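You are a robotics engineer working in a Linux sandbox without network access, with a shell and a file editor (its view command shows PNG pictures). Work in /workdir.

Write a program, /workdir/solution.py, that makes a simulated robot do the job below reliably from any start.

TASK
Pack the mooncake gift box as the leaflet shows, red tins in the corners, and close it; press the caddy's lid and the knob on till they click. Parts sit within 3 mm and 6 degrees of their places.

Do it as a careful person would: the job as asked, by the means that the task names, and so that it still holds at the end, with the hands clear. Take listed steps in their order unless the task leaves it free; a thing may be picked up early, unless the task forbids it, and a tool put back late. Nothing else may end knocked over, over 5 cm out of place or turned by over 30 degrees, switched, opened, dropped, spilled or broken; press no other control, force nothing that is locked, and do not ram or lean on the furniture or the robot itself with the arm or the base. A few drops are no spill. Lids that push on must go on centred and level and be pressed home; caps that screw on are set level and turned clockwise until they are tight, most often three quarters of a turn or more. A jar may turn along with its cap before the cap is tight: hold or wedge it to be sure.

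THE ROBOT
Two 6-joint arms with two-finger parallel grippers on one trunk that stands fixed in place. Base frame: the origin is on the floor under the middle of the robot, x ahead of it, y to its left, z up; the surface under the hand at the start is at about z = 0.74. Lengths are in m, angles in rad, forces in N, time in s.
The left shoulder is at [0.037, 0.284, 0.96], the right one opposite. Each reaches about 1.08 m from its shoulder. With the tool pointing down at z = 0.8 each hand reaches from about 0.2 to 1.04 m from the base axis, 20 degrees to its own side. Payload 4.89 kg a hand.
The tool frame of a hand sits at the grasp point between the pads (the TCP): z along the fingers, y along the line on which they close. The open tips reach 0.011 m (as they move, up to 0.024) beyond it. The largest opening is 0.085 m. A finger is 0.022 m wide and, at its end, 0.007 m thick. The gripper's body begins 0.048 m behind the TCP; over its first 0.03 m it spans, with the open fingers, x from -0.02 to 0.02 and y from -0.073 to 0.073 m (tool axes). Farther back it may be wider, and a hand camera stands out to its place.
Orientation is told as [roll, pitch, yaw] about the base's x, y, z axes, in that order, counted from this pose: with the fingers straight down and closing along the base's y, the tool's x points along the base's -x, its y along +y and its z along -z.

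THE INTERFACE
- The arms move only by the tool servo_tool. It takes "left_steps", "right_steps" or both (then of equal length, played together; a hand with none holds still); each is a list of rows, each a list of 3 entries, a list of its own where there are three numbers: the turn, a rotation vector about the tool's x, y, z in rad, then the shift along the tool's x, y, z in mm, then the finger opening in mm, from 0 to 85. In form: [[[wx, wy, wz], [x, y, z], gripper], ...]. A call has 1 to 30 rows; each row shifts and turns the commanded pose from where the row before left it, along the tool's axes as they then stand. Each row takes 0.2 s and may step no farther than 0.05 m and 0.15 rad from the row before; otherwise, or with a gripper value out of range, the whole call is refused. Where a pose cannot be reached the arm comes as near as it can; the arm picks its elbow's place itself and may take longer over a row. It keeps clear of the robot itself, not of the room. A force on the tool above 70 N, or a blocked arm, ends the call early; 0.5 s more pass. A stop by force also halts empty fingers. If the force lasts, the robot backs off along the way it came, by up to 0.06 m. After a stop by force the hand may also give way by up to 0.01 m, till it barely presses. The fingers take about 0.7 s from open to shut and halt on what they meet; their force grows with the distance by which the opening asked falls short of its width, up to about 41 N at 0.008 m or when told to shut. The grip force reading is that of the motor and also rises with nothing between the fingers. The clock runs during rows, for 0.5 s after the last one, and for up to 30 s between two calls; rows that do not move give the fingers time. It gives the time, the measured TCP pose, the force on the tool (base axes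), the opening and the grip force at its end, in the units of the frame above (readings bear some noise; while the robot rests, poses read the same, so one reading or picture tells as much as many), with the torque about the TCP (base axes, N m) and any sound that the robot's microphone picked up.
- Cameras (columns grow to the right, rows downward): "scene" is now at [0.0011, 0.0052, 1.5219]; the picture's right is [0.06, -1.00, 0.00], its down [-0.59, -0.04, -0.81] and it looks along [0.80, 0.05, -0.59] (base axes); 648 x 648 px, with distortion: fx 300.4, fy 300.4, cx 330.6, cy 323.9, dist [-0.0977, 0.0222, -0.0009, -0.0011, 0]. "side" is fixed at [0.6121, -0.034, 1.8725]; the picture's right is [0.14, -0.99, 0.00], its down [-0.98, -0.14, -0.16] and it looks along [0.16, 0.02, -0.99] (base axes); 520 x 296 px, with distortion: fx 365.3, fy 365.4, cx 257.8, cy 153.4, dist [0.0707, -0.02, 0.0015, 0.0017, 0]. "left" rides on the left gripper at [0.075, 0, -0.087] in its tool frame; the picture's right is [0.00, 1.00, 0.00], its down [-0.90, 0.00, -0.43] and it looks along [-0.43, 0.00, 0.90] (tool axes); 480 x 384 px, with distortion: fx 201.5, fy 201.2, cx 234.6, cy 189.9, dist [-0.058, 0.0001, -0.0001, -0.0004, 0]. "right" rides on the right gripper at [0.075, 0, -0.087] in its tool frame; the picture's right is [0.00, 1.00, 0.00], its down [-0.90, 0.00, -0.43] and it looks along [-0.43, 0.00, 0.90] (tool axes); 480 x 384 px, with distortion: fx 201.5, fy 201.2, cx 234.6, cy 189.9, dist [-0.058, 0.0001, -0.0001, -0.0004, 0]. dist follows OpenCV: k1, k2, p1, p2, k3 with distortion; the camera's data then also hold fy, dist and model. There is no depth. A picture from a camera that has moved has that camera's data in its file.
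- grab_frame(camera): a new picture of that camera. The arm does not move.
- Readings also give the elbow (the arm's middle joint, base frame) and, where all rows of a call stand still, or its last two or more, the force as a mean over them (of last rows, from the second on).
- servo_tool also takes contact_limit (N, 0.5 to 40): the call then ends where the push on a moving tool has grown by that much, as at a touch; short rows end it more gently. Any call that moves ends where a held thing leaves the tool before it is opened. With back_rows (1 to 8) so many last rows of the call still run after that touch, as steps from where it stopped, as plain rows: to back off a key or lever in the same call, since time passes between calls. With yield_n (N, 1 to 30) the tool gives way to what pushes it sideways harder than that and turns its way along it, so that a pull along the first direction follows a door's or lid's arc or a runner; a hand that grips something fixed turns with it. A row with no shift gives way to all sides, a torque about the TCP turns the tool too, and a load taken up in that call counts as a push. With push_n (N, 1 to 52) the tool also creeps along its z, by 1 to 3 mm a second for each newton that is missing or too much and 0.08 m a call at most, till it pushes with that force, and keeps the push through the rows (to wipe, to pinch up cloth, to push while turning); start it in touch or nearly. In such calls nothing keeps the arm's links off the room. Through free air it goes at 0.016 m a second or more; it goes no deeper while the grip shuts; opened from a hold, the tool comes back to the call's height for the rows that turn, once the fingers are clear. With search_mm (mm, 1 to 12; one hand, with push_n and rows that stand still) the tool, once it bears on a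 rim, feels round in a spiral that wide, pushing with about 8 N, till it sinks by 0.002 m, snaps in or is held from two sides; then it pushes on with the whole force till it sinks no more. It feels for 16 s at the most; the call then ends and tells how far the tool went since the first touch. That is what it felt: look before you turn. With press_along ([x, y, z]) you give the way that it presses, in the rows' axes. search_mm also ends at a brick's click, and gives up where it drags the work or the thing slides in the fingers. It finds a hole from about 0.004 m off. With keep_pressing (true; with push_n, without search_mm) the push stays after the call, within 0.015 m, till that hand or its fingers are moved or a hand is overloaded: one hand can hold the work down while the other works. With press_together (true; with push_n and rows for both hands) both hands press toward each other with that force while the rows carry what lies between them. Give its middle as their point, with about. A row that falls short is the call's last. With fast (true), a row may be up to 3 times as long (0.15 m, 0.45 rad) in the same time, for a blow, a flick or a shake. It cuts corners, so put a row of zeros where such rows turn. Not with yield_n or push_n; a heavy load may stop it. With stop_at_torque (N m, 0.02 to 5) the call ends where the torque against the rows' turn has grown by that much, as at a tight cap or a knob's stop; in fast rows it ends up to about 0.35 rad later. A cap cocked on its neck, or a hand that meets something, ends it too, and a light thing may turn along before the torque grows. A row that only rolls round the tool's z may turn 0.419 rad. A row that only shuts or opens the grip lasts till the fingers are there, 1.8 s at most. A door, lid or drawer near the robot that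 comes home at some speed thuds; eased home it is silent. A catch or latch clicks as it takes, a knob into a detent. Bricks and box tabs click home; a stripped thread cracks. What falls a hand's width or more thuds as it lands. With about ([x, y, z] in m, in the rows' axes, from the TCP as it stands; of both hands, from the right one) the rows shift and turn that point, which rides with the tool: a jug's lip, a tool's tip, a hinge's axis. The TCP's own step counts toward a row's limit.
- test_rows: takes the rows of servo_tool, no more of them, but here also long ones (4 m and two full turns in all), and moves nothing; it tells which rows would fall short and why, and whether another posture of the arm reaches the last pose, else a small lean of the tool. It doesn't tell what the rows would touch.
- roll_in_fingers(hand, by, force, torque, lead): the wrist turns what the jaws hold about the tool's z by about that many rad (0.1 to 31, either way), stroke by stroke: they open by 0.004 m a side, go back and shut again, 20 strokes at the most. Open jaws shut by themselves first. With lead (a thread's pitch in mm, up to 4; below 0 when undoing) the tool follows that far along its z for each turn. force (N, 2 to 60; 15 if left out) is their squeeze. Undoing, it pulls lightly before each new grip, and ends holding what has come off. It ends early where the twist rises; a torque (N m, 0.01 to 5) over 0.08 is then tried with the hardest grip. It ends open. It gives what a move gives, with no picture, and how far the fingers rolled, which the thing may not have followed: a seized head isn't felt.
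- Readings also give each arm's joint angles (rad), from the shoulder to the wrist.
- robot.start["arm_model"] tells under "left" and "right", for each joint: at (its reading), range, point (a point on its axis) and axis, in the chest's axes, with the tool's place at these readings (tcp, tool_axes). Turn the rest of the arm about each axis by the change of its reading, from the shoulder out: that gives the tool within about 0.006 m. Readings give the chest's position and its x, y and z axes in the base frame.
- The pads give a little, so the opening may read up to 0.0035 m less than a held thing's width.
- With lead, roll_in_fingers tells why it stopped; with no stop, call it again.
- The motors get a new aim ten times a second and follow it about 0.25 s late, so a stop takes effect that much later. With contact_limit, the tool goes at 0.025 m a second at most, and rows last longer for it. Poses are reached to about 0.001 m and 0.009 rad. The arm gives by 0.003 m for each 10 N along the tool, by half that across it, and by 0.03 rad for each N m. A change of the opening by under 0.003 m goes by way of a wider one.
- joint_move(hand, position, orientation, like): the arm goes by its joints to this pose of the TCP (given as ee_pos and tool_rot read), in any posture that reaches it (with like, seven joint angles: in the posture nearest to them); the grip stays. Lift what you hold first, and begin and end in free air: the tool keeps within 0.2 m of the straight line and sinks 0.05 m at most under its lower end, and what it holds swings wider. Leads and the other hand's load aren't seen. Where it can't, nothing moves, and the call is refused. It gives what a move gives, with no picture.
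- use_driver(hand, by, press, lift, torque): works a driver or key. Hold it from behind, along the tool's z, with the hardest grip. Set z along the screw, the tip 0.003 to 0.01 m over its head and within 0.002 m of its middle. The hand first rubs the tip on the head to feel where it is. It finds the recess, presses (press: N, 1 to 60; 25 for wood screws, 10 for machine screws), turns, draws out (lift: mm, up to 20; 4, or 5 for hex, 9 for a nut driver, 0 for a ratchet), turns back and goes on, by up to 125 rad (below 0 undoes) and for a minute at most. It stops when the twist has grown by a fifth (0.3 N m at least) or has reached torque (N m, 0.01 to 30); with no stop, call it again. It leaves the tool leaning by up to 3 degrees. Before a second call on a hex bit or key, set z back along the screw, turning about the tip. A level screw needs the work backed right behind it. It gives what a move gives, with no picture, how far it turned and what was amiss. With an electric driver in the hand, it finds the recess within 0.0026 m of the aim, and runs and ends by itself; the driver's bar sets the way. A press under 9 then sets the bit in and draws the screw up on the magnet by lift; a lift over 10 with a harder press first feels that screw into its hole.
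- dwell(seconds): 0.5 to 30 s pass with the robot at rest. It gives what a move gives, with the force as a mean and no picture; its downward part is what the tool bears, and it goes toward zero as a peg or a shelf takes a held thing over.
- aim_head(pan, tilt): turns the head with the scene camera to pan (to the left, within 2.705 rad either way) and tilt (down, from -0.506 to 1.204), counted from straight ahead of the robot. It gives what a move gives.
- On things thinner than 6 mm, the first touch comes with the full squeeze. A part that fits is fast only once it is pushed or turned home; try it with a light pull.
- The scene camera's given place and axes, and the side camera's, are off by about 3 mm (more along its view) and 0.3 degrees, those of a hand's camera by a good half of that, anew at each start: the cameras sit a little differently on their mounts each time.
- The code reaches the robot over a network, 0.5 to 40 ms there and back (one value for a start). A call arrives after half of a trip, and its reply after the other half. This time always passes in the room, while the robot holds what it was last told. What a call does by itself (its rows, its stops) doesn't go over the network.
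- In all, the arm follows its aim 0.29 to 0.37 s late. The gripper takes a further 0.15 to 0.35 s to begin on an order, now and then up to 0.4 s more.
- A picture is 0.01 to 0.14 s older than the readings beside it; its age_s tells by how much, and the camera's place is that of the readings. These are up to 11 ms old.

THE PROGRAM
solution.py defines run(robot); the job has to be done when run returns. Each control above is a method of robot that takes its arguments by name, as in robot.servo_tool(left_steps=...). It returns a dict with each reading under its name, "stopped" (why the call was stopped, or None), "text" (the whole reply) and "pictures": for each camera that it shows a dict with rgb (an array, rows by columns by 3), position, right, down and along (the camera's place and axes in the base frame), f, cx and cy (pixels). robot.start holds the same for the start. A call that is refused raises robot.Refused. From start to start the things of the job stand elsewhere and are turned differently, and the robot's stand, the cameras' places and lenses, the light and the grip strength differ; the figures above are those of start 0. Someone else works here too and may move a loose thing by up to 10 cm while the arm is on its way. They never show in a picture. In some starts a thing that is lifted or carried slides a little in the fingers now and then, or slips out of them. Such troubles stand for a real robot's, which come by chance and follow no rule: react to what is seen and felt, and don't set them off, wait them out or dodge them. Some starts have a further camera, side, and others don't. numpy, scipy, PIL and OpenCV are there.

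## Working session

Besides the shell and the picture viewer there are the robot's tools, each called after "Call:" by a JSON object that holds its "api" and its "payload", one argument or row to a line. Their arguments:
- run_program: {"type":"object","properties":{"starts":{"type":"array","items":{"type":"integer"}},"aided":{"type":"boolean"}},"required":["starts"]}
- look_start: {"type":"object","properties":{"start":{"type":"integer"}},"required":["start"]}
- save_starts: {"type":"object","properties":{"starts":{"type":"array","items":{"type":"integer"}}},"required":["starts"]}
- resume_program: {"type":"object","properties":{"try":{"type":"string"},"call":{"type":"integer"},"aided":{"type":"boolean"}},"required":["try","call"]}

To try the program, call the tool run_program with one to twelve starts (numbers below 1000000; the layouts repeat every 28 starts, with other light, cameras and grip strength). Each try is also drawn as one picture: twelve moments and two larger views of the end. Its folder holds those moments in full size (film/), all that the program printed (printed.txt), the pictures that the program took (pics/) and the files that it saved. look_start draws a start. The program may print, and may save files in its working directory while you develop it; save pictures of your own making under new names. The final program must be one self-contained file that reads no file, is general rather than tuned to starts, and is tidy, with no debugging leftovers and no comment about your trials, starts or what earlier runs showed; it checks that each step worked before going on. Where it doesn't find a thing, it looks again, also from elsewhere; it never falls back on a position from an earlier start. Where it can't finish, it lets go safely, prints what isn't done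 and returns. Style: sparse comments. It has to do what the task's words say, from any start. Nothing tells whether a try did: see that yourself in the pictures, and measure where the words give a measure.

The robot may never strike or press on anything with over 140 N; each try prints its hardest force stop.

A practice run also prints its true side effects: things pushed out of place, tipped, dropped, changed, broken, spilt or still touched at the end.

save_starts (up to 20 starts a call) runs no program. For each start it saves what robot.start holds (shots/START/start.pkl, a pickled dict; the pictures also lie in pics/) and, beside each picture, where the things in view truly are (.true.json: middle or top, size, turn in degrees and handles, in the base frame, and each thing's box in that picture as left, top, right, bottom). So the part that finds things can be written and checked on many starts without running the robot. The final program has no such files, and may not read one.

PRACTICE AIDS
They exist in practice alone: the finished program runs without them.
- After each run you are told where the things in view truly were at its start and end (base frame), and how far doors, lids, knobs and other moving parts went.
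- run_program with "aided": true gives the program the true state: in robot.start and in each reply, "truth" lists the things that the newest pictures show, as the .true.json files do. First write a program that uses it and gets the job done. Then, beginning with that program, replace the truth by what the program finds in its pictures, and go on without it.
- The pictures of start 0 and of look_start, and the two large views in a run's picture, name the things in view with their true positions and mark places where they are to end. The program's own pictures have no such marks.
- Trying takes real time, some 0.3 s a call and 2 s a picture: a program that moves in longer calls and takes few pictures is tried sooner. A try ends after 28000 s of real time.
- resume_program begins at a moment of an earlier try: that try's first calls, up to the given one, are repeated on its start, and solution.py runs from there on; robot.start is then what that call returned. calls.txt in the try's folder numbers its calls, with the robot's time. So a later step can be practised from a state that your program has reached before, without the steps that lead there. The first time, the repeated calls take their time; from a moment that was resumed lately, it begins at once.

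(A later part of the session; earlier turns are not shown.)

```bash
cd /workdir; ls; wc -l src/*.py dev/*.py; cat src/a_head.py src/c_arm.py
```

```text
__pycache__
dev
pics
runs
shots
solution.py
src
start0
   92 src/a_head.py
  266 src/b_vision.py
  184 src/b_world.py
  103 src/c_arm.py
   94 src/d_plan.py
  301 src/e_job.py
   44 dev/ba0.py
   52 dev/ba1.py
    8 dev/ba2.py
   31 dev/ba3.py
   44 dev/base.py
   24 dev/det.py
   18 dev/dims.py
   42 dev/dims2.py
   27 dev/ex1.py
   52 dev/ex2.py
   31 dev/ex3.py
   11 dev/ex4.py
   33 dev/lib.py
   52 dev/log.py
   11 dev/masks.py
   23 dev/mont.py
   26 dev/ortho.py
   24 dev/plans.py
    9 dev/t.py
   36 dev/t1.py
   66 dev/t2.py
   27 dev/t3.py
   16 dev/tools.py
   49 dev/vis0.py
 1796 total
"""Packs the mooncake gift box: dividers, red tins, blue tins, tea caddy, lid."""
import copy
import itertools
from collections import namedtuple

import cv2
import numpy as np
from scipy.ndimage import gaussian_filter1d
from scipy.optimize import linear_sum_assignment
from scipy.spatial.transform import Rotation

X, Y, Z = np.eye(3)
DOWN = np.diag([-1.0, 1.0, -1.0])
TABLE = 0.74

# Sizes of the parts; profiles are (radius, height), and heights count from each part's foot.
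BOX_RIM, BOX_FLOOR, PITCH = 0.037, 0.007, 0.057
CARD = np.array([0.089, 0.0013, 0.028])
RACK_FLOOR = 0.005
TIN = [(0.0236, 0.0), (0.0248, 0.031), (0.0248, 0.0435), (0.024, 0.0441)]
TIN_DOT = (0.0055, 0.0442)
CAP = [(0.0246, 0.0), (0.0246, 0.0105), (0.0233, 0.012)]
CADDY, CADDY_TOP, CAP_SEAT = [(0.024, 0.0), (0.024, 0.0306)], (0.0192, 0.040), 0.032
TEA = [(0.024, 0.0), (0.0246, 0.032), (0.0246, 0.0425), (0.0233, 0.044)]
KNOB = [(0.0075, 0.0), (0.0106, 0.008), (0.0106, 0.0202)]
LID_HALF, LID_TOP, LID_DISC, LID_SEAT = 0.096, 0.0528, (0.0376, 0.054), 0.004


def turn(vector):
    return Rotation.from_rotvec(vector).as_matrix()


def rotvec(matrix):
    return Rotation.from_matrix(matrix).as_rotvec()


def heading(angle):
    return np.array([np.cos(angle), np.sin(angle), 0.0])


def wrap(angle, period=2 * np.pi):
    return (angle + period / 2) % period - period / 2


def apart(a, b):
    return float(np.hypot(*(a[:2] - b[:2])))


class Pose(namedtuple("Pose", "p R")):
    @staticmethod
    def flat(p, yaw=0.0):
        return Pose(np.array(p, float), turn(yaw * Z))

    @staticmethod
    def tool(p, yaw=0.0, tilt=0.0, roll=0.0):
        return Pose(np.array(p, float), Rotation.from_euler("xyz", [roll, -tilt, yaw]).as_matrix() @ DOWN)

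    @property
    def yaw(self):
        return float(np.arctan2(self.R[1, 0], self.R[0, 0]))

    @property
    def lean(self):
        return float(np.arccos(np.clip(self.R[2, 2], -1, 1)))

    @property
    def angles(self):
        roll, pitch, yaw = Rotation.from_matrix(self.R @ DOWN).as_euler("xyz")
        return np.array([yaw, -pitch, roll])

    def __matmul__(self, other):
        return Pose(self.at(other.p), self.R @ other.R)

    def at(self, local):
        return np.asarray(local) @ self.R.T + self.p

    def local(self, point):
        return (point - self.p) @ self.R

    def inverse(self):
        return Pose(-self.p @ self.R, self.R.T)

    def shifted(self, by):
        return Pose(self.p + by, self.R)

    def moved(self, twist):
        return Pose(self.p + twist[:3], turn(twist[3:]) @ self.R)


def tip_length(opening):
    """How far the fingertips reach beyond the TCP."""
    return 0.0242 - 0.05715 + np.sqrt(0.05715 ** 2 - (opening / 2 - 0.006) ** 2)


# ---------------------------------------------------------------- arms

WIDE, REACH = 0.085, 0.805
STEP, ANGLE_STEP = 0.001, np.radians(0.5)


class Arm:
    def __init__(self, robot, hand):
        self.robot, self.hand = robot, hand
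        self.side = 1 if hand == "left" else -1
        self.base = np.array(robot.start["chest position"]) + [0.06, 0.42 * self.side, 0.0]
        self.reply = robot.start
        self.opening = min(WIDE, self.width)
        self.grey = self.lens = None
        self.parked = False

    @property
    def pose(self):
        roll, pitch, yaw = self.reply[self.hand + "_tool_rot"]
        return Pose.tool(self.reply[self.hand + "_ee_pos"], yaw, -pitch, roll)

    @property
    def width(self):
        return self.reply[self.hand + "_width"]

    @property
    def force(self):
        return np.array(self.reply[self.hand + "_wrist_force"])

    @property
    def clicked(self):
        return any(word in line for line in self.reply["text"].splitlines() if line.startswith("heard")
                   for word in ("snap", "click"))

    def bearing(self, point):
        return float(np.arctan2(*(point - self.base)[1::-1]))

    def stretch(self, pose):
        """Length that the upper and lower arm must span for this pose."""
        wrist = pose.p - 0.242 * pose.R[:, 2] - self.base
        azimuth = np.arctan2(wrist[1], wrist[0]) + self.side * np.arcsin(0.134 / max(np.hypot(*wrist[:2]), 0.134))
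        across = np.cross(Z, heading(azimuth))
        link = np.cross(pose.R[:, 2], across)
        return float(np.linalg.norm(wrist - 0.1 * link / np.linalg.norm(link) + self.side * 0.134 * across))

    def drawn_in(self, pose):
        while self.stretch(pose) > REACH:
            pose = pose.shifted(-0.005 * heading(self.bearing(pose.p)))
        return pose

    def rows(self, goals, stride=0.04, swing=0.13, start=None):
        here, rows = start or self.pose, []
        for goal in goals:
            first, last = here.angles, goal.angles
            for angles, pose in ((first, here), (last, goal)):
                angles[0] = self.bearing(pose.p) + wrap(angles[0] - self.bearing(pose.p))
            count = int(max(np.linalg.norm(goal.p - here.p) / stride, np.linalg.norm(last - first) / swing)) + 1
            for p, angles in zip(np.linspace(here.p, goal.p, count + 1)[1:], np.linspace(first, last, count + 1)[1:]):
                there = Pose.tool(p, *angles)
                rows.append([rotvec(here.R.T @ there.R).tolist(), (1000 * here.local(p)).tolist(), 1000 * self.opening])
                here = there
        return rows

    def still(self, count):
        return [[[0.0] * 3, [0.0] * 3, 1000 * self.opening]] * count

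    def play(self, rows, **options):
        """Plays the rows; returns why they were stopped, or None."""
        for first in range(0, len(rows), 30):
            self.reply = self.robot.servo_tool(**{self.hand + "_steps": rows[first:first + 30]}, **options)
            if self.reply["stopped"]:
                break
        return self.reply["stopped"]

    def go(self, *goals, stride=0.04, rest=2):
        return self.play(self.rows(goals, stride) + self.still(rest))

    def settle(self, goal):
        """Steps the aim, which moves in whole millimetres and half degrees, to the nearest it gets to the goal."""
        for _ in range(3):
            here = self.pose
            shift = np.round((goal.p - here.p) / STEP) * STEP
            spin = np.round(rotvec(goal.R @ here.R.T) / ANGLE_STEP) * ANGLE_STEP
            if not shift.any() and not spin.any():
                break
            self.go(here.moved(np.r_[shift, spin]), rest=3)

    def feel(self, by, limit, stride=0.003):
        """Moves by this much; returns whether a push of this size stopped it."""
        return bool(self.play(self.rows([self.pose.shifted(by)], stride), contact_limit=limit))

    def grip(self, opening):
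        self.opening = float(np.clip(opening, 0.0, WIDE))
        self.play(self.still(1))
        return self.width

    def snap(self):
        picture = self.robot.grab_frame(camera=self.hand)["pictures"][self.hand]
        if self.lens is None:
            self.grey, self.lens = grey_of(picture), self.pose.inverse() @ eye_of(picture)
        return View(picture, self.pose, self.lens, self.width, self.grey)
```

```bash
cd /workdir; cat src/d_plan.py src/e_job.py
```

```text
# ---------------------------------------------------------------- choosing grasps

# Per kind: width in the fingers, height of the fingertips over the part's foot, room to open beside it.
Hold = namedtuple("Hold", "width height room")
HOLDS = {
    "card": Hold(0.002, 0.016, 0.009),
    "red": Hold(0.0496, 0.032, 0.007),
    "blue": Hold(0.0496, 0.032, 0.007),
    "tea": Hold(0.0494, 0.0335, 0.007),
    "cap": Hold(0.0494, 0.002, 0.007),
    "knob": Hold(0.022, 0.008, 0.008),
    "lid": Hold(0.022, LID_TOP + 0.008, 0.008),
}
CARRY = TABLE + 0.074
TILTS = np.arange(0, 0.61, 0.1)

# The grip is the tool's pose in the part's frame; the turns are those of that frame at the source and the target.
Plan = namedtuple("Plan", "cost arm grip first_turn last_turn")


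def grip_on(kind, tilt, offset=0.0, yaw=0.0):
    hold = HOLDS[kind]
    tool, tip = Pose.tool([0, 0, 0], yaw, tilt), tip_length(hold.width)
    pad, lowest = tool.at([0.008 * np.sin(tilt), 0, tip - 0.003]), tool.at([0.011, 0, tip])
    return tool.shifted([-offset - pad[0], -pad[1], hold.height - lowest[2]])


def grips(kind, tilt):
    if kind == "card":
        return [(0.0, grip_on(kind, tilt)), (0.35, grip_on(kind, tilt, offset=PITCH))]
    return [(0.0, grip_on(kind, tilt, yaw=yaw)) for yaw in np.arange(0, np.pi / 2 if kind == "lid" else 0.1, 0.2618)]


def spun(pose, angle):
    return pose @ Pose.flat([0, 0, 0], angle)


def raised(pose, foot=CARRY):
    return Pose(np.array([*pose.p[:2], foot]), pose.R)


def hand_points(opening):
    """Points on the fingers, the gripper's body and the camera, in the tool's frame."""
    tip, half = tip_length(opening), opening / 2
    sections = [(0.011, half, tip), (0.011, half + 0.007, tip), (0.011, half + 0.009, tip - 0.017),
                (0.011, half + 0.014, tip - 0.034), (0.019, half + 0.027, tip - 0.042), (0.02, 0.073, -0.048)]
    hand = [(a * x, b * y, z) for x, y, z in sections for a in (-1, 0, 1) for b in (-1, 1)]
    return np.array(hand + list(itertools.product((0.055, 0.095), (-0.025, 0, 0.025), (-0.07, -0.1))))


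def clearance(tool, opening, things):
    points = tool.at(hand_points(opening))
    gaps = [thing.distance(points[points[:, 2] < thing.top + 0.004]).min(initial=1.0)
            for thing in things if apart(thing.pose.p, tool.p) < 0.28]
    return min(gaps, default=1.0)


def best_turn(arm, kind, site, grip, opening, things):
    """The cheapest of the part's equal turns at a site, as (cost, turn)."""
    options = [(np.inf, 0.0)]
    for angle in np.arange(0, 2 * np.pi - 0.01, SYMMETRY.get(kind, np.pi / 12)):
        tool = spun(site, angle) @ grip
        twist = abs(wrap(tool.angles[0] - arm.bearing(tool.p)))
        stretch = max(arm.stretch(tool), arm.stretch(raised(spun(site, angle)) @ grip))
        if twist < 2.7 and stretch < REACH:
            gap = clearance(tool, opening, things)
            if gap > 0.001:
                options.append((0.06 * twist + 40 * max(0.01 - gap, 0) + 8 * max(stretch - REACH + 0.012, 0), angle))
    return min(options)


def plan_move(arms, kind, source, target, things):
    """The cheapest way for one of the arms to carry a part from source to target past the things, or None."""
    best, hold = None, HOLDS[kind]
    for tilt, arm in itertools.product(TILTS, arms):
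        for cost, grip in grips(kind, tilt):
            cost += tilt
            if best is None or cost < best.cost:
                last, last_turn = best_turn(arm, kind, target, grip, hold.width + 0.007, things)
                if last < np.inf:
                    first, first_turn = best_turn(arm, kind, source, grip, hold.width + 2 * hold.room, things)
                    if cost + first + last < (best.cost if best else np.inf):
                        best = Plan(cost + first + last, arm, grip, first_turn, last_turn)
    return best


def free_spots(kind, near, things):
    """Places on the table with room for a part and the fingers, nearest first."""
    spots = np.array(list(itertools.product(np.arange(0.66, 0.98, 0.02), np.arange(-0.5, 0.55, 0.02), [TABLE])))
    size = KINDS[kind].radius + np.hypot(*KINDS[kind].half)
    spots = spots[np.min([thing.distance(spots) for thing in things], axis=0) > size + 0.025]
    return [Pose.flat(spot) for spot in sorted(spots, key=lambda spot: apart(spot, near))]


# ---------------------------------------------------------------- the job

SURVEY = {"left": [(0.76, 0.12, 0.0), (0.76, 0.42, 0.0), (0.92, 0.42, 0.15), (0.88, 0.12, 0.15)],
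          "right": [(0.78, -0.42, 0.0), (0.78, -0.15, 0.0), (0.92, -0.15, 0.25), (0.95, -0.42, 0.25)]}
LENS_VIEWS = [(0.0, 0.21, 0.0), (-2.4, 0.14, 0.0), (-1.2, 0.12, 0.1), (0.0, 0.14, 0.5), (1.2, 0.12, 0.1), (2.4, 0.14, 0.0)]
SLOTS = [Pose.flat([0, side * PITCH / 2, BOX_FLOOR]) for side in (-1, 1)] + [
    Pose.flat([side * PITCH / 2, 0, BOX_FLOOR], np.pi / 2) for side in (1, -1)]
CELLS = {"red": [(1, 1), (1, -1), (-1, 1), (-1, -1)], "blue": [(1, 0), (0, 1), (0, -1), (-1, 0)], "tea": [(0, 0)]}
NAMES = {"box": "box", "lid": "box lid", "card": "divider", "red": "red tin", "blue": "blue tin", "caddy": "caddy",
         "cap": "caddy's lid", "tea": "closed caddy", "knob": "knob"}


class Setback(Exception):
    """A step did not go as planned."""


class Load:
    """A part in the fingers: held is its pose in the tool's frame, source the place it came from."""

    def __init__(self, kind, plan, source):
        self.kind, self.plan, self.source = kind, plan, source
        self.arm = plan.arm
        self.held = self.arm.pose.inverse() @ source

    @property
    def pose(self):
        return self.arm.pose @ self.held

    def tool_for(self, pose):
        return pose @ self.held.inverse()


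def fits_fingers(kind, width):
    return -min(0.004, HOLDS[kind].width / 2) < width - HOLDS[kind].width < 0.004


class Packer:
    def __init__(self, robot):
        self.arms = [Arm(robot, "left"), Arm(robot, "right")]
        self.table = Table()
        self.packed = []
        self.load = None
        self.box_yaw = 0.0

    # ---- moving and looking

    def rise(self, arm):
        lift = CARRY - (self.load.pose.p[2] if self.load and self.load.arm is arm else arm.pose.p[2] - 0.032)
        if lift > 0.01:
            arm.go(arm.pose.shifted(lift * Z), stride=0.02, rest=0)

    def park(self, arm):
        if not arm.parked:
            self.rise(arm)
            arm.go(arm.drawn_in(raised(arm.pose, max(arm.pose.p[2], 0.93))), Pose.tool([0.5, 0.5 * arm.side, 1.0]), rest=0)
            arm.parked = True

    def travel(self, arm, goal):
        self.park(self.arms[arm is self.arms[0]])
        self.rise(arm)
        arm.parked = False
        stopped = arm.go(arm.drawn_in(goal), rest=3)
        self.check_hold()
        if stopped:
            raise Setback("the arm was stopped on its way")

    def look(self, arm, goal, wanted=None):
        self.travel(arm, goal)
        view = arm.snap()
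        if self.load:
            self.measure_load(view)
            view = view.without([corners(self.load.kind, self.load.pose)])
        self.table.update(view, wanted, self.contents())
        return view

    def survey(self, turned_by=0.0):
        views = []
        for arm in self.arms:
            for x, y, tilt in SURVEY[arm.hand]:
                arm.opening = WIDE
                self.travel(arm, Pose.tool([x, y, 0.99], turned_by, tilt))
                views.append(arm.snap())
        self.table.recognise(views)

    def find_missing(self):
        for turned_by in (0.0, 0.7, -0.7):
            if self.table.missing():
                self.survey(turned_by)
        if self.table.missing():
            raise Setback("can't find the " + ", ".join(NAMES[kind] for kind in self.table.missing()))

    def one(self, kind):
        if not self.table.all(kind):
            raise Setback(f"lost sight of the {NAMES[kind]}")
        thing = self.table.all(kind)[0]
        if kind == "box":
            self.box_yaw += wrap(thing.pose.yaw - self.box_yaw, np.pi / 2)
            thing.pose = Pose.flat(thing.pose.p, self.box_yaw)
        return thing

    def contents(self):
        return [Thing(kind, self.one("box").pose @ seat) for kind, seat in self.packed] if self.table.all("box") else []

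    def others(self, *but):
        return [thing for thing in self.table.things if thing not in but] + self.contents()

    def calibrate(self, arm):
        """Finds how the camera sits on the hand from views of the box."""
        box, views = self.one("box"), []
        for yaw, height, tilt in LENS_VIEWS:
            self.travel(arm, Pose.tool(box.pose.p + height * Z, arm.bearing(box.pose.p) + yaw, tilt))
            views.append(arm.snap())
        found = fit(views, box_outline, box.pose, SLIDE_TURN, (10, 7, 4, 3, 2, 2), free_mount=True)
        if min(fit([view], box_outline, found.pose, 0 * SLIDE, (2,)).support for view in views) < 0.6:
            self.table.things.remove(box)
            raise Setback("the box has moved")
        arm.lens, box.pose = views[0].tool.inverse() @ views[0].eye, found.pose

    # ---- handling parts

    def check_hold(self):
        if self.load and not fits_fingers(self.load.kind, self.load.arm.width):
            load, self.load = self.load, None
            self.table.counts[load.kind] += 1
            raise Setback(f"the {NAMES[load.kind]} slipped out of the fingers")

    def measure_load(self, view):
        load = self.load
        across = view.tool.R[:, 1]
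        ways = [np.r_[np.cross(across, Z), 0, 0, 0], np.r_[across, 0, 0, 0]]
        ways += {"card": [np.r_[0, 0, 0, Z]], "lid": list(ANY_WAY[2:])}.get(load.kind, [np.r_[Z, 0, 0, 0], np.r_[0, 0, 0, across]])
        found = fit([view], KINDS[load.kind].outline, load.pose, np.array(ways))
        if found.support > 0.6 and load.kind != "knob":
            load.held = view.tool.inverse() @ found.pose
        return found

    def pick(self, thing, plan):
        arm, hold, expected = plan.arm, HOLDS[thing.kind], thing.pose
        arm.opening = hold.width + 2 * hold.room
        self.look(arm, raised(spun(expected, plan.first_turn)) @ plan.grip, thing)
        site = spun(thing.pose, plan.first_turn)
        goal = site @ plan.grip
        if thing not in self.table.things or apart(site.p, expected.p) > 0.015:
            raise Setback(f"the {NAMES[thing.kind]} has moved")
        if clearance(goal, arm.opening, self.others(thing)) < 0:
            raise Setback(f"no room for the fingers at the {NAMES[thing.kind]}")
        arm.go(raised(site) @ plan.grip)
        if arm.feel(goal.p - arm.pose.p, 4, stride=0.005):
            raise Setback(f"the fingers touched something at the {NAMES[thing.kind]}")
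        arm.settle(goal)
        if not fits_fingers(thing.kind, arm.grip(hold.width - 0.008)):
            arm.grip(hold.width + 2 * hold.room)
            raise Setback(f"the fingers missed the {NAMES[thing.kind]}")
        self.table.remove(thing)
        self.load = Load(thing.kind, plan, site)
        self.look(arm, raised(site) @ plan.grip)

    def lower(self, seat, entry, limit):
        """Lowers the load from this height over its seat till it touches; returns the height that is left."""
        load = self.load
        arm, goal = load.arm, load.tool_for(seat)
        arm.go(load.tool_for(raised(seat, max(load.pose.p[2], seat.p[2] + entry))), goal.shifted(entry * Z))
        arm.settle(goal.shifted(entry * Z))
        self.check_hold()
        arm.feel(-(entry + 0.004) * Z, limit)
        return arm.pose.p[2] - goal.p[2]

    def release(self):
        arm = self.load.arm
        arm.grip(HOLDS[self.load.kind].width + (0.016 if self.load.kind == "card" else 0.007))
        self.load = None
        self.rise(arm)

    def put_down(self, site):
        kind = self.load.kind
        self.travel(self.load.arm, self.load.tool_for(raised(site)))
        self.lower(site, 0.05, 4)
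        self.release()
        self.table.add(Thing(kind, site))

    def plan(self, thing, base, seat):
        return plan_move(self.arms, thing.kind, thing.pose, base.pose @ seat, self.others(thing, base))

    def bring(self, thing, base, seat):
        """Carries a part to over its seat on the base; returns that seat as last seen."""
        plan = self.plan(thing, base, seat)
        if plan is None:
            raise Setback(f"can't reach the {NAMES[thing.kind]} and its place with one arm")
        self.pick(thing, plan)
        seat, expected = spun(seat, plan.last_turn), base.pose
        over = Pose(expected.p, expected.R @ seat.R)
        if thing.kind != "lid":
            self.look(plan.arm, raised(over, CARRY + 0.02 * (base.kind != "box")) @ plan.grip, base)
        if base not in self.table.things or apart(base.pose.p, expected.p) > 0.015:
            raise Setback(f"the {NAMES[base.kind]} has moved")
        return self.one(base.kind).pose @ seat

    def see_packed(self, arm, kind, seat):
        box = self.one("box")
        view = self.look(arm, raised(Pose(box.pose.p, arm.pose.R), 0.9), box)
        self.packed.append((kind, seat))

    # ---- the steps

    def sort_dividers(self):
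        cards = self.table.all("card")
        middle = Pose.flat(np.mean([card.pose.p for card in cards], axis=0), cards[0].pose.yaw)
        self.table.things = [thing for thing in self.table.things if thing.kind != "rack"] + [Thing("rack", middle)]
        arm = min(self.arms, key=lambda arm: apart(arm.base, middle.p))
        view = self.look(arm, Pose.tool(middle.p + 0.16 * Z, wrap(middle.yaw, np.pi)))
        return sorted(self.table.all("card"), key=lambda card: -np.mean(notches(view, card.pose) or [0]))

    def insert_divider(self, slot):
        card = self.sort_dividers()[0] if len(self.packed) < 2 else min(self.table.all("card"), key=lambda card: card.pose.p[0])
        seat = self.bring(card, self.one("box"), slot)
        arm = self.load.arm
        for nudge in [(0, 0), (0.0012, 0), (-0.0012, 0), (0, 0.001), (0, -0.001)]:
            left = self.lower(seat @ Pose.flat([*nudge, 0]), 0.036, 5)
            if left < 0.003:
                break
            arm.go(arm.pose.shifted((0.038 - left) * Z), stride=0.01)
            self.look(arm, self.load.tool_for(raised(seat)))
        else:
            raise Setback("the divider doesn't go in")
        self.release()
        self.see_packed(arm, "card", slot)

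    def pack(self, kind):
        seats = [Pose.flat([a * PITCH, b * PITCH, BOX_FLOOR]) for a, b in CELLS[kind]]
        seats = seats[sum(packed == kind for packed, _ in self.packed):]
        box, parts = self.one("box"), self.table.all(kind)
        plans = [[self.plan(part, box, seat) for part in parts] for seat in seats]
        choice = linear_sum_assignment([[plan.cost ** 2 if plan else 4.0 for plan in row] for row in plans])[1][0]
        seat = self.bring(parts[choice], box, seats[0])
        arm = self.load.arm
        if self.lower(seat, 0.05, 5) > 0.006:
            raise Setback(f"the {NAMES[kind]} doesn't go in")
        self.release()
        self.see_packed(arm, kind, seats[0])

    def press_on(self, kind, base_kind, height):
        base = self.one(base_kind)
        seat = self.bring(self.one(kind), base, Pose.flat(height * Z))
        arm = self.load.arm
        arm.grip(0.0)
        left = self.lower(seat, 0.016, 3)
        for limit in (10, 16, 22):
            if not arm.clicked:
                arm.feel(-0.014 * Z, limit, stride=0.002)
        if not arm.clicked:
            raise Setback(f"the {NAMES[kind]} doesn't click")
        self.release()
        return base

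    def close_caddy(self):
        caddy = self.press_on("cap", "caddy", CAP_SEAT)
        self.table.remove(caddy)
        self.table.add(Thing("tea", caddy.pose))

    def close_box(self):
        box = self.one("box")
        arm = min(self.arms, key=lambda arm: apart(arm.base, box.pose.p))
        self.look(self.arms[0], Pose.tool(box.pose.p + 0.16 * Z, self.arms[0].bearing(box.pose.p), 0.2), box)
        seat = self.bring(self.one("lid"), self.one("box"), Pose.flat(LID_SEAT * Z))
        arm = self.load.arm
        self.look(arm, self.load.tool_for(raised(seat)))
        if self.lower(seat, 0.055, 6) > 0.006:
            raise Setback("the lid doesn't go on")
        self.release()
        self.travel(arm, arm.pose.shifted(0.08 * Z))
        arm.snap()

    def persist(self, step, *args):
        for _ in range(4):
            try:
                self.find_missing()
                step(*args)
                return True
            except Setback as setback:
                print(f"Trying again: {setback}.")
                if self.load:
                    self.put_down(self.load.source)
        return False

    def work(self):
        steps = [(f"set up the {arm.hand} camera", self.calibrate, arm) for arm in self.arms]
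        steps += [(f"insert divider {k + 1}", self.insert_divider, slot) for k, slot in enumerate(SLOTS)]
        steps += [(f"pack {kind} tin {k + 1}", self.pack, kind) for kind in ("red", "blue") for k in range(4)]
        steps += [("close the caddy", self.close_caddy), ("pack the caddy", self.pack, "tea"),
                  ("press the knob on", self.press_on, "knob", "lid", LID_TOP), ("close the box", self.close_box)]
        while steps and self.persist(*steps[0][1:]):
            steps.pop(0)
        for arm in self.arms:
            self.park(arm)
        print("Not done: " + ", ".join(step[0] for step in steps) + "." if steps else "The box is packed and closed.")


def run(robot):
    Packer(robot).work()
```

```bash
cd /workdir; cat src/b_vision.py
```

```text
# ---------------------------------------------------------------- pictures

MIXES = {"red": (0.6, -1.6, 0.6), "blue": (-0.7, -0.3, 0.6), "green": (-1, 0.5, 0), "gold": (0.4, 0.6, -1),
         "brass": (0, 0.55, -1), "dark": (0, -1, 0)}


def sample(image, uv):
    grid = uv.reshape(-1, uv.shape[-2], 2).astype(np.float32)
    return cv2.remap(image, grid, None, cv2.INTER_CUBIC, borderMode=cv2.BORDER_REPLICATE).reshape(uv.shape[:-1])


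def grey_of(picture):
    """Colour cast of a camera, taken from the grey table."""
    rgb = picture["rgb"][:200:2, ::2].reshape(-1, 3).astype(float)
    level = rgb.mean(1)
    bright = (level > 0.6 * np.percentile(level, 80)) & (rgb.max(1) < 250)
    grey = np.median(rgb[bright] / level[bright, None], axis=0)
    return grey / grey.mean()


def eye_of(picture):
    axes = np.array([picture["right"], picture["down"], picture["along"]], float).T
    return Pose(np.array(picture["position"], float), turn(rotvec(axes)))


class View:
    """A hand camera's picture with its geometry and colour maps."""

    def __init__(self, picture, tool, lens, opening, grey):
        self.picture, self.tool, self.eye = picture, tool, tool @ lens
        rgb = (picture["rgb"] / grey).astype(np.float32)
        self.rgb = rgb / max(float(np.percentile(rgb[:220].max(2), 60)), 20.0)
        self.maps = {name: self.rgb @ np.array(mix, np.float32) for name, mix in MIXES.items()}
        self.masks = self.colour_masks()
        self.free = self.beside_gripper(opening)

    def beside_gripper(self, opening):
        free = np.ones(self.rgb.shape[:2], np.uint8)
        tip, half = tip_length(opening), opening / 2
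        sections = [(0.013, half - 0.0015, half + 0.0095, tip + 0.002), (0.013, half - 0.0015, half + 0.016, tip - 0.034),
                    (0.021, half - 0.004, half + 0.027, tip - 0.040), (0.022, 0.0, 0.076, -0.046),
                    (0.024, 0.0, 0.076, -0.07)]
        for side, pair in itertools.product((1, -1), zip(sections, sections[1:])):
            corners = [(x, side * y, z) for w, y0, y1, z in pair for x in (-w, w) for y in (y0, y1)]
            hull = cv2.convexHull(self.project(self.tool.at(corners)).round().astype(np.int32))
            cv2.fillConvexPoly(free, hull, 0)
        free[315:] = 0
        free[:3] = free[:, :3] = free[:, -3:] = 0
        return free

    def project(self, points):
        d = self.eye.local(points)
        depth = np.maximum(d[..., 2], 1e-3)
        x, y = np.clip(d[..., 0] / depth, -1.8, 1.8), np.clip(d[..., 1] / depth, -1.5, 1.5)
        k1, k2, p1, p2, k3 = self.picture["dist"]
        r2 = x * x + y * y
        k = 1 + r2 * (k1 + r2 * (k2 + r2 * k3))
        u = x * k + 2 * p1 * x * y + p2 * (r2 + 2 * x * x)
        v = y * k + 2 * p2 * x * y + p1 * (r2 + 2 * y * y)
        return np.stack([self.picture["f"] * u + self.picture["cx"], self.picture["fy"] * v + self.picture["cy"]], -1)

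    def on_level(self, uv, z):
        p = self.picture
        matrix = np.array([[p["f"], 0, p["cx"]], [0, p["fy"], p["cy"]], [0, 0, 1.0]])
        xy = cv2.undistortPoints(np.array(uv, float).reshape(-1, 1, 2), matrix, np.array(p["dist"], float))[:, 0]
        rays = np.c_[xy, np.ones(len(xy))] @ self.eye.R.T
        return self.eye.p + rays * ((z - self.eye.p[2]) / np.minimum(rays[:, 2], -1e-3))[:, None]

    def sees(self, points):
        height, width = self.free.shape
        uv = self.project(points).round().astype(int)
        return self.free[np.clip(uv[..., 1], 0, height - 1), np.clip(uv[..., 0], 0, width - 1)] > 0

    def pixel(self, points):
        """Metres per pixel at these points."""
        return self.eye.local(points)[..., 2] / self.picture["f"]

    def colour_masks(self):
        r, g, b = cv2.split(cv2.GaussianBlur(self.rgb, (0, 0), 0.7))
        return {"red": np.minimum(r - g, r - 2 * g + b) > 0.12 * r + 0.02,
                "blue": np.minimum(b - r, 1.5 * (b - g)) > 0.14 * b + 0.02,
                "green": (g - r > 0.16 * g + 0.02) & (g - b > 0.03 * g),
                "gold": (g - b > 0.25 * g + 0.02) & (r > 0.9 * g) & (g > 0.55 * r)}

    def share(self, colour, points):
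        """Share of the visible points that show this colour."""
        uv = self.project(points[self.sees(points)]).round().astype(int)
        return float(self.masks[colour][uv[:, 1], uv[:, 0]].mean()) if len(uv) else 0.0

    def cover(self, points):
        """The part of the picture that a body with these corners covers."""
        cover = np.zeros_like(self.free)
        if self.eye.local(points)[:, 2].min() > 0.02:
            cv2.fillConvexPoly(cover, cv2.convexHull(self.project(points).round().astype(np.int32)), 1)
        return cv2.dilate(cover, np.ones((7, 7), np.uint8))

    def without(self, bodies):
        view = copy.copy(self)
        for points in bodies:
            view.free = view.free * (1 - self.cover(points))
        return view

    def edges(self, colour, points, along, inward, reach):
        """Finds the colour's edge near each point: pixels, normals, offsets along them, and which were found."""
        uv = self.project(points)
        tangent = self.project(points + 1e-4 * along) - uv
        tangent /= np.linalg.norm(tangent, axis=1, keepdims=True) + 1e-12
        normal = tangent[:, ::-1] * [-1, 1]
        normal *= np.sign(np.sum((self.project(points + 1e-4 * inward) - uv) * normal, 1))[:, None]
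        steps = np.arange(-reach - 2, reach + 2.01, 0.25)
        line = uv[:, None] + steps[:, None] * normal[:, None]
        profile = sum(sample(self.maps[colour], line + side * tangent[:, None]) for side in (-0.8, 0, 0.8)) / 3
        slope = 4 * gaussian_filter1d(profile, 2.0, axis=1, order=1)
        before, here, after = slope[:, 7:-9], slope[:, 8:-8], slope[:, 9:-7]
        peaks = np.where((here >= before) & (here > after), here, 0)
        best = np.arange(len(uv)), np.argmax(peaks * np.exp(-0.5 * (steps[8:-8] / reach) ** 2), 1)
        bend = np.minimum(before[best] - 2 * here[best] + after[best], -1e-9)
        offset = steps[8:-8][best[1]] + 0.125 * np.clip((before[best] - after[best]) / bend, -2, 2)
        return uv, normal, offset, peaks[best] > 0.025


# ---------------------------------------------------------------- outlines
# An outline gives, for an eye in the part's frame, its edges as (colour, points, along, inward).

def circle(radius, z, count=40):
    angles = (np.arange(count) + 0.5) * 2 * np.pi / count
    out = np.c_[np.cos(angles), np.sin(angles), np.zeros(count)]
    return radius * out + z * Z, np.cross(Z, out), out


def lathe(colour, profile, eye, cut_top=False):
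    """Silhouette of a convex turned body; with cut_top its colour ends at the top rim's near side."""
    normals = [(0, -1)] + [(z1 - z0, r0 - r1) for (r0, z0), (r1, z1) in zip(profile, profile[1:])] + [(0, 1)]
    middle = (profile[0][1] + profile[-1][1]) / 2 * Z
    parts = []
    for k, (radius, z) in enumerate(profile):
        points, along, out = circle(radius, z)
        below, above = (np.sum((eye - points) * (a * out + b * Z), 1) > 0 for a, b in normals[k:k + 2])
        if cut_top and k == len(profile) - 1:
            parts.append((points[below], along[below], np.tile(-Z, (below.sum(), 1))))
        else:
            keep = below != above
            parts.append((points[keep], along[keep], middle - points[keep]))
    distance = np.hypot(*eye[:2])
    for (r0, z0), (r1, z1) in zip(profile, profile[1:]):
        if r0 == r1 and distance > 1.2 * r0:
            slant = distance / np.linalg.norm(eye - middle)
            count = max(1, int((z1 - z0) * slant / r0 * 6))
            for side in (1, -1):
                out = heading(np.arctan2(eye[1], eye[0]) + side * np.arccos(r0 / distance))
                points = r0 * out + np.outer(z0 + (z1 - z0) * (np.arange(count) + 0.5) / count, Z)
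                parts.append((points, np.tile(Z, (count, 1)), np.tile(-out, (count, 1))))
    return (colour, *map(np.vstack, zip(*parts)))


def block(colour, half, eye, spacing):
    """Silhouette of a block that stands on the origin."""
    middle, parts = half[2] * Z, []
    for k, a, b in itertools.product(range(3), (1, -1), (1, -1)):
        along, first, second = np.roll(np.eye(3), -k, axis=0)
        centre = middle + half * (a * first + b * second)
        if ((eye - centre) @ (a * first) > 0) != ((eye - centre) @ (b * second) > 0):
            count = max(3, int(2 * half[k] / spacing))
            points = centre + np.outer(np.linspace(-1, 1, count) * max(half[k] - 0.004, 0), along)
            parts.append((points, np.tile(along, (count, 1)), middle - points))
    return (colour, *map(np.vstack, zip(*parts)))


def square(half, z, places):
    out = np.repeat([X, Y, -X, -Y], len(places), axis=0)
    along = np.cross(Z, out)
    return half * out + np.tile(places, 4)[:, None] * along + z * Z, along, out


def box_outline(eye):
    places = np.r_[np.linspace(-0.083, -0.036, 8), np.linspace(-0.021, 0.021, 7), np.linspace(0.036, 0.083, 8)]
    liner, along, out = square(0.0901, 0.0366, places)
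    wall, flange = square(0.0917, 0.038, places)[0], square(0.1, 0.0, places)[0]
    behind, facing = out @ eye < 0.07, out @ eye > 0.115
    return [("dark", liner, along, out), ("dark", wall[behind], along[behind], -out[behind]),
            ("gold", flange[facing], along[facing], -out[facing])]


def lid_outline(eye):
    points, along, out = circle(*LID_DISC)
    return [("red", points, along, out), block("red", np.array([LID_HALF, LID_HALF, LID_TOP / 2]), eye, 0.008)]


def caddy_outline(eye):
    points, along, out = circle(*CADDY_TOP)
    top = [("gold", points, along, -out)]
    return top + [lathe("green", CADDY, eye, cut_top=True)] if np.hypot(*eye[:2]) > 0.4 * eye[2] else top


def card_outline(eye):
    return [block("gold", CARD * [1, 1, 0.5], eye, 0.006)]


def tin_outline(colour):
    points, along, out = circle(*TIN_DOT, count=16)
    return lambda eye: [lathe(colour, TIN, eye), (colour, points, along, out)]


def turned(colour, profile):
    return lambda eye: [lathe(colour, profile, eye)]


SLIDE = np.eye(6)[[0, 1]]
SLIDE_TURN = np.eye(6)[[0, 1, 5]]
ANY_WAY = np.eye(6)

Fit = namedtuple("Fit", "pose support seen")


def measure(view, outline, pose, reach):
    """Edge offsets of an outline in one view, and the share of the outline that is in sight."""
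    found, total = [], 0
    for colour, points, along, inward in outline(pose.local(view.eye.p)):
        total += len(points)
        points = pose.at(points)
        keep = view.sees(points)
        if keep.any():
            found.append((points[keep], *view.edges(colour, points[keep], along[keep] @ pose.R.T,
                                                    inward[keep] @ pose.R.T, reach)))
    if not found:
        return None
    found = [np.concatenate(column) for column in zip(*found)]
    return (*found, len(found[0]) / total)


def robust_solve(jacobian, offset, scale, stiffness):
    step, weight = np.zeros(jacobian.shape[1]), 1 / (1 + (offset / (3 * scale)) ** 2)
    for _ in range(6):
        step = np.linalg.solve(jacobian.T * weight @ jacobian + np.diag(stiffness), jacobian.T * weight @ offset)
        weight = 1 / (1 + ((offset - jacobian @ step) / scale) ** 2) ** 2
    return step


def fit(views, outline, pose, ways, reaches=(7, 4, 2.5, 2), free_mount=False):
    """Moves a pose in the given ways (twists), and maybe the camera's mount, till the outline lies on the edges."""
    support = seen = 0.0
    stiffness = [3.0 if way[3:].any() else 2e3 for way in ways] + free_mount * [2e3] * 6
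    for reach in reaches:
        rows, offsets, hits, shares = [], [], [], []
        for view in views:
            found = measure(view, outline, pose, reach)
            if found:
                points, uv, normal, offset, hit, share = found
                shifts = [way[:3] + np.cross(way[3:], points - pose.p) for way in ways]
                if free_mount:
                    shifts += [-axis for axis in view.eye.R.T]
                    shifts += [np.cross(points - view.eye.p, axis) for axis in view.eye.R.T]
                rows.append(np.stack([np.sum((view.project(points + 1e-5 * s) - uv) * normal, 1) / 1e-5
                                      for s in shifts], 1))
                offsets.append(offset), hits.append(hit), shares.append(share)
        if not rows or np.concatenate(hits).sum() < 8:
            return Fit(pose, 0.0, 0.0)
        jacobian, offset, hit = np.vstack(rows), np.concatenate(offsets), np.concatenate(hits)
        step = robust_solve(jacobian[hit], offset[hit], max(0.9, reach / 2.5), stiffness)
        pose = pose.moved(step[:len(ways)] @ ways)
        for view in views if free_mount else []:
            view.eye = view.eye @ Pose(step[-6:-3], turn(step[-3:]))
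        support, seen = float(np.mean(hit & (abs(offset - jacobian @ step) < 1.0))), max(shares)
    return Fit(pose, support, seen)
```

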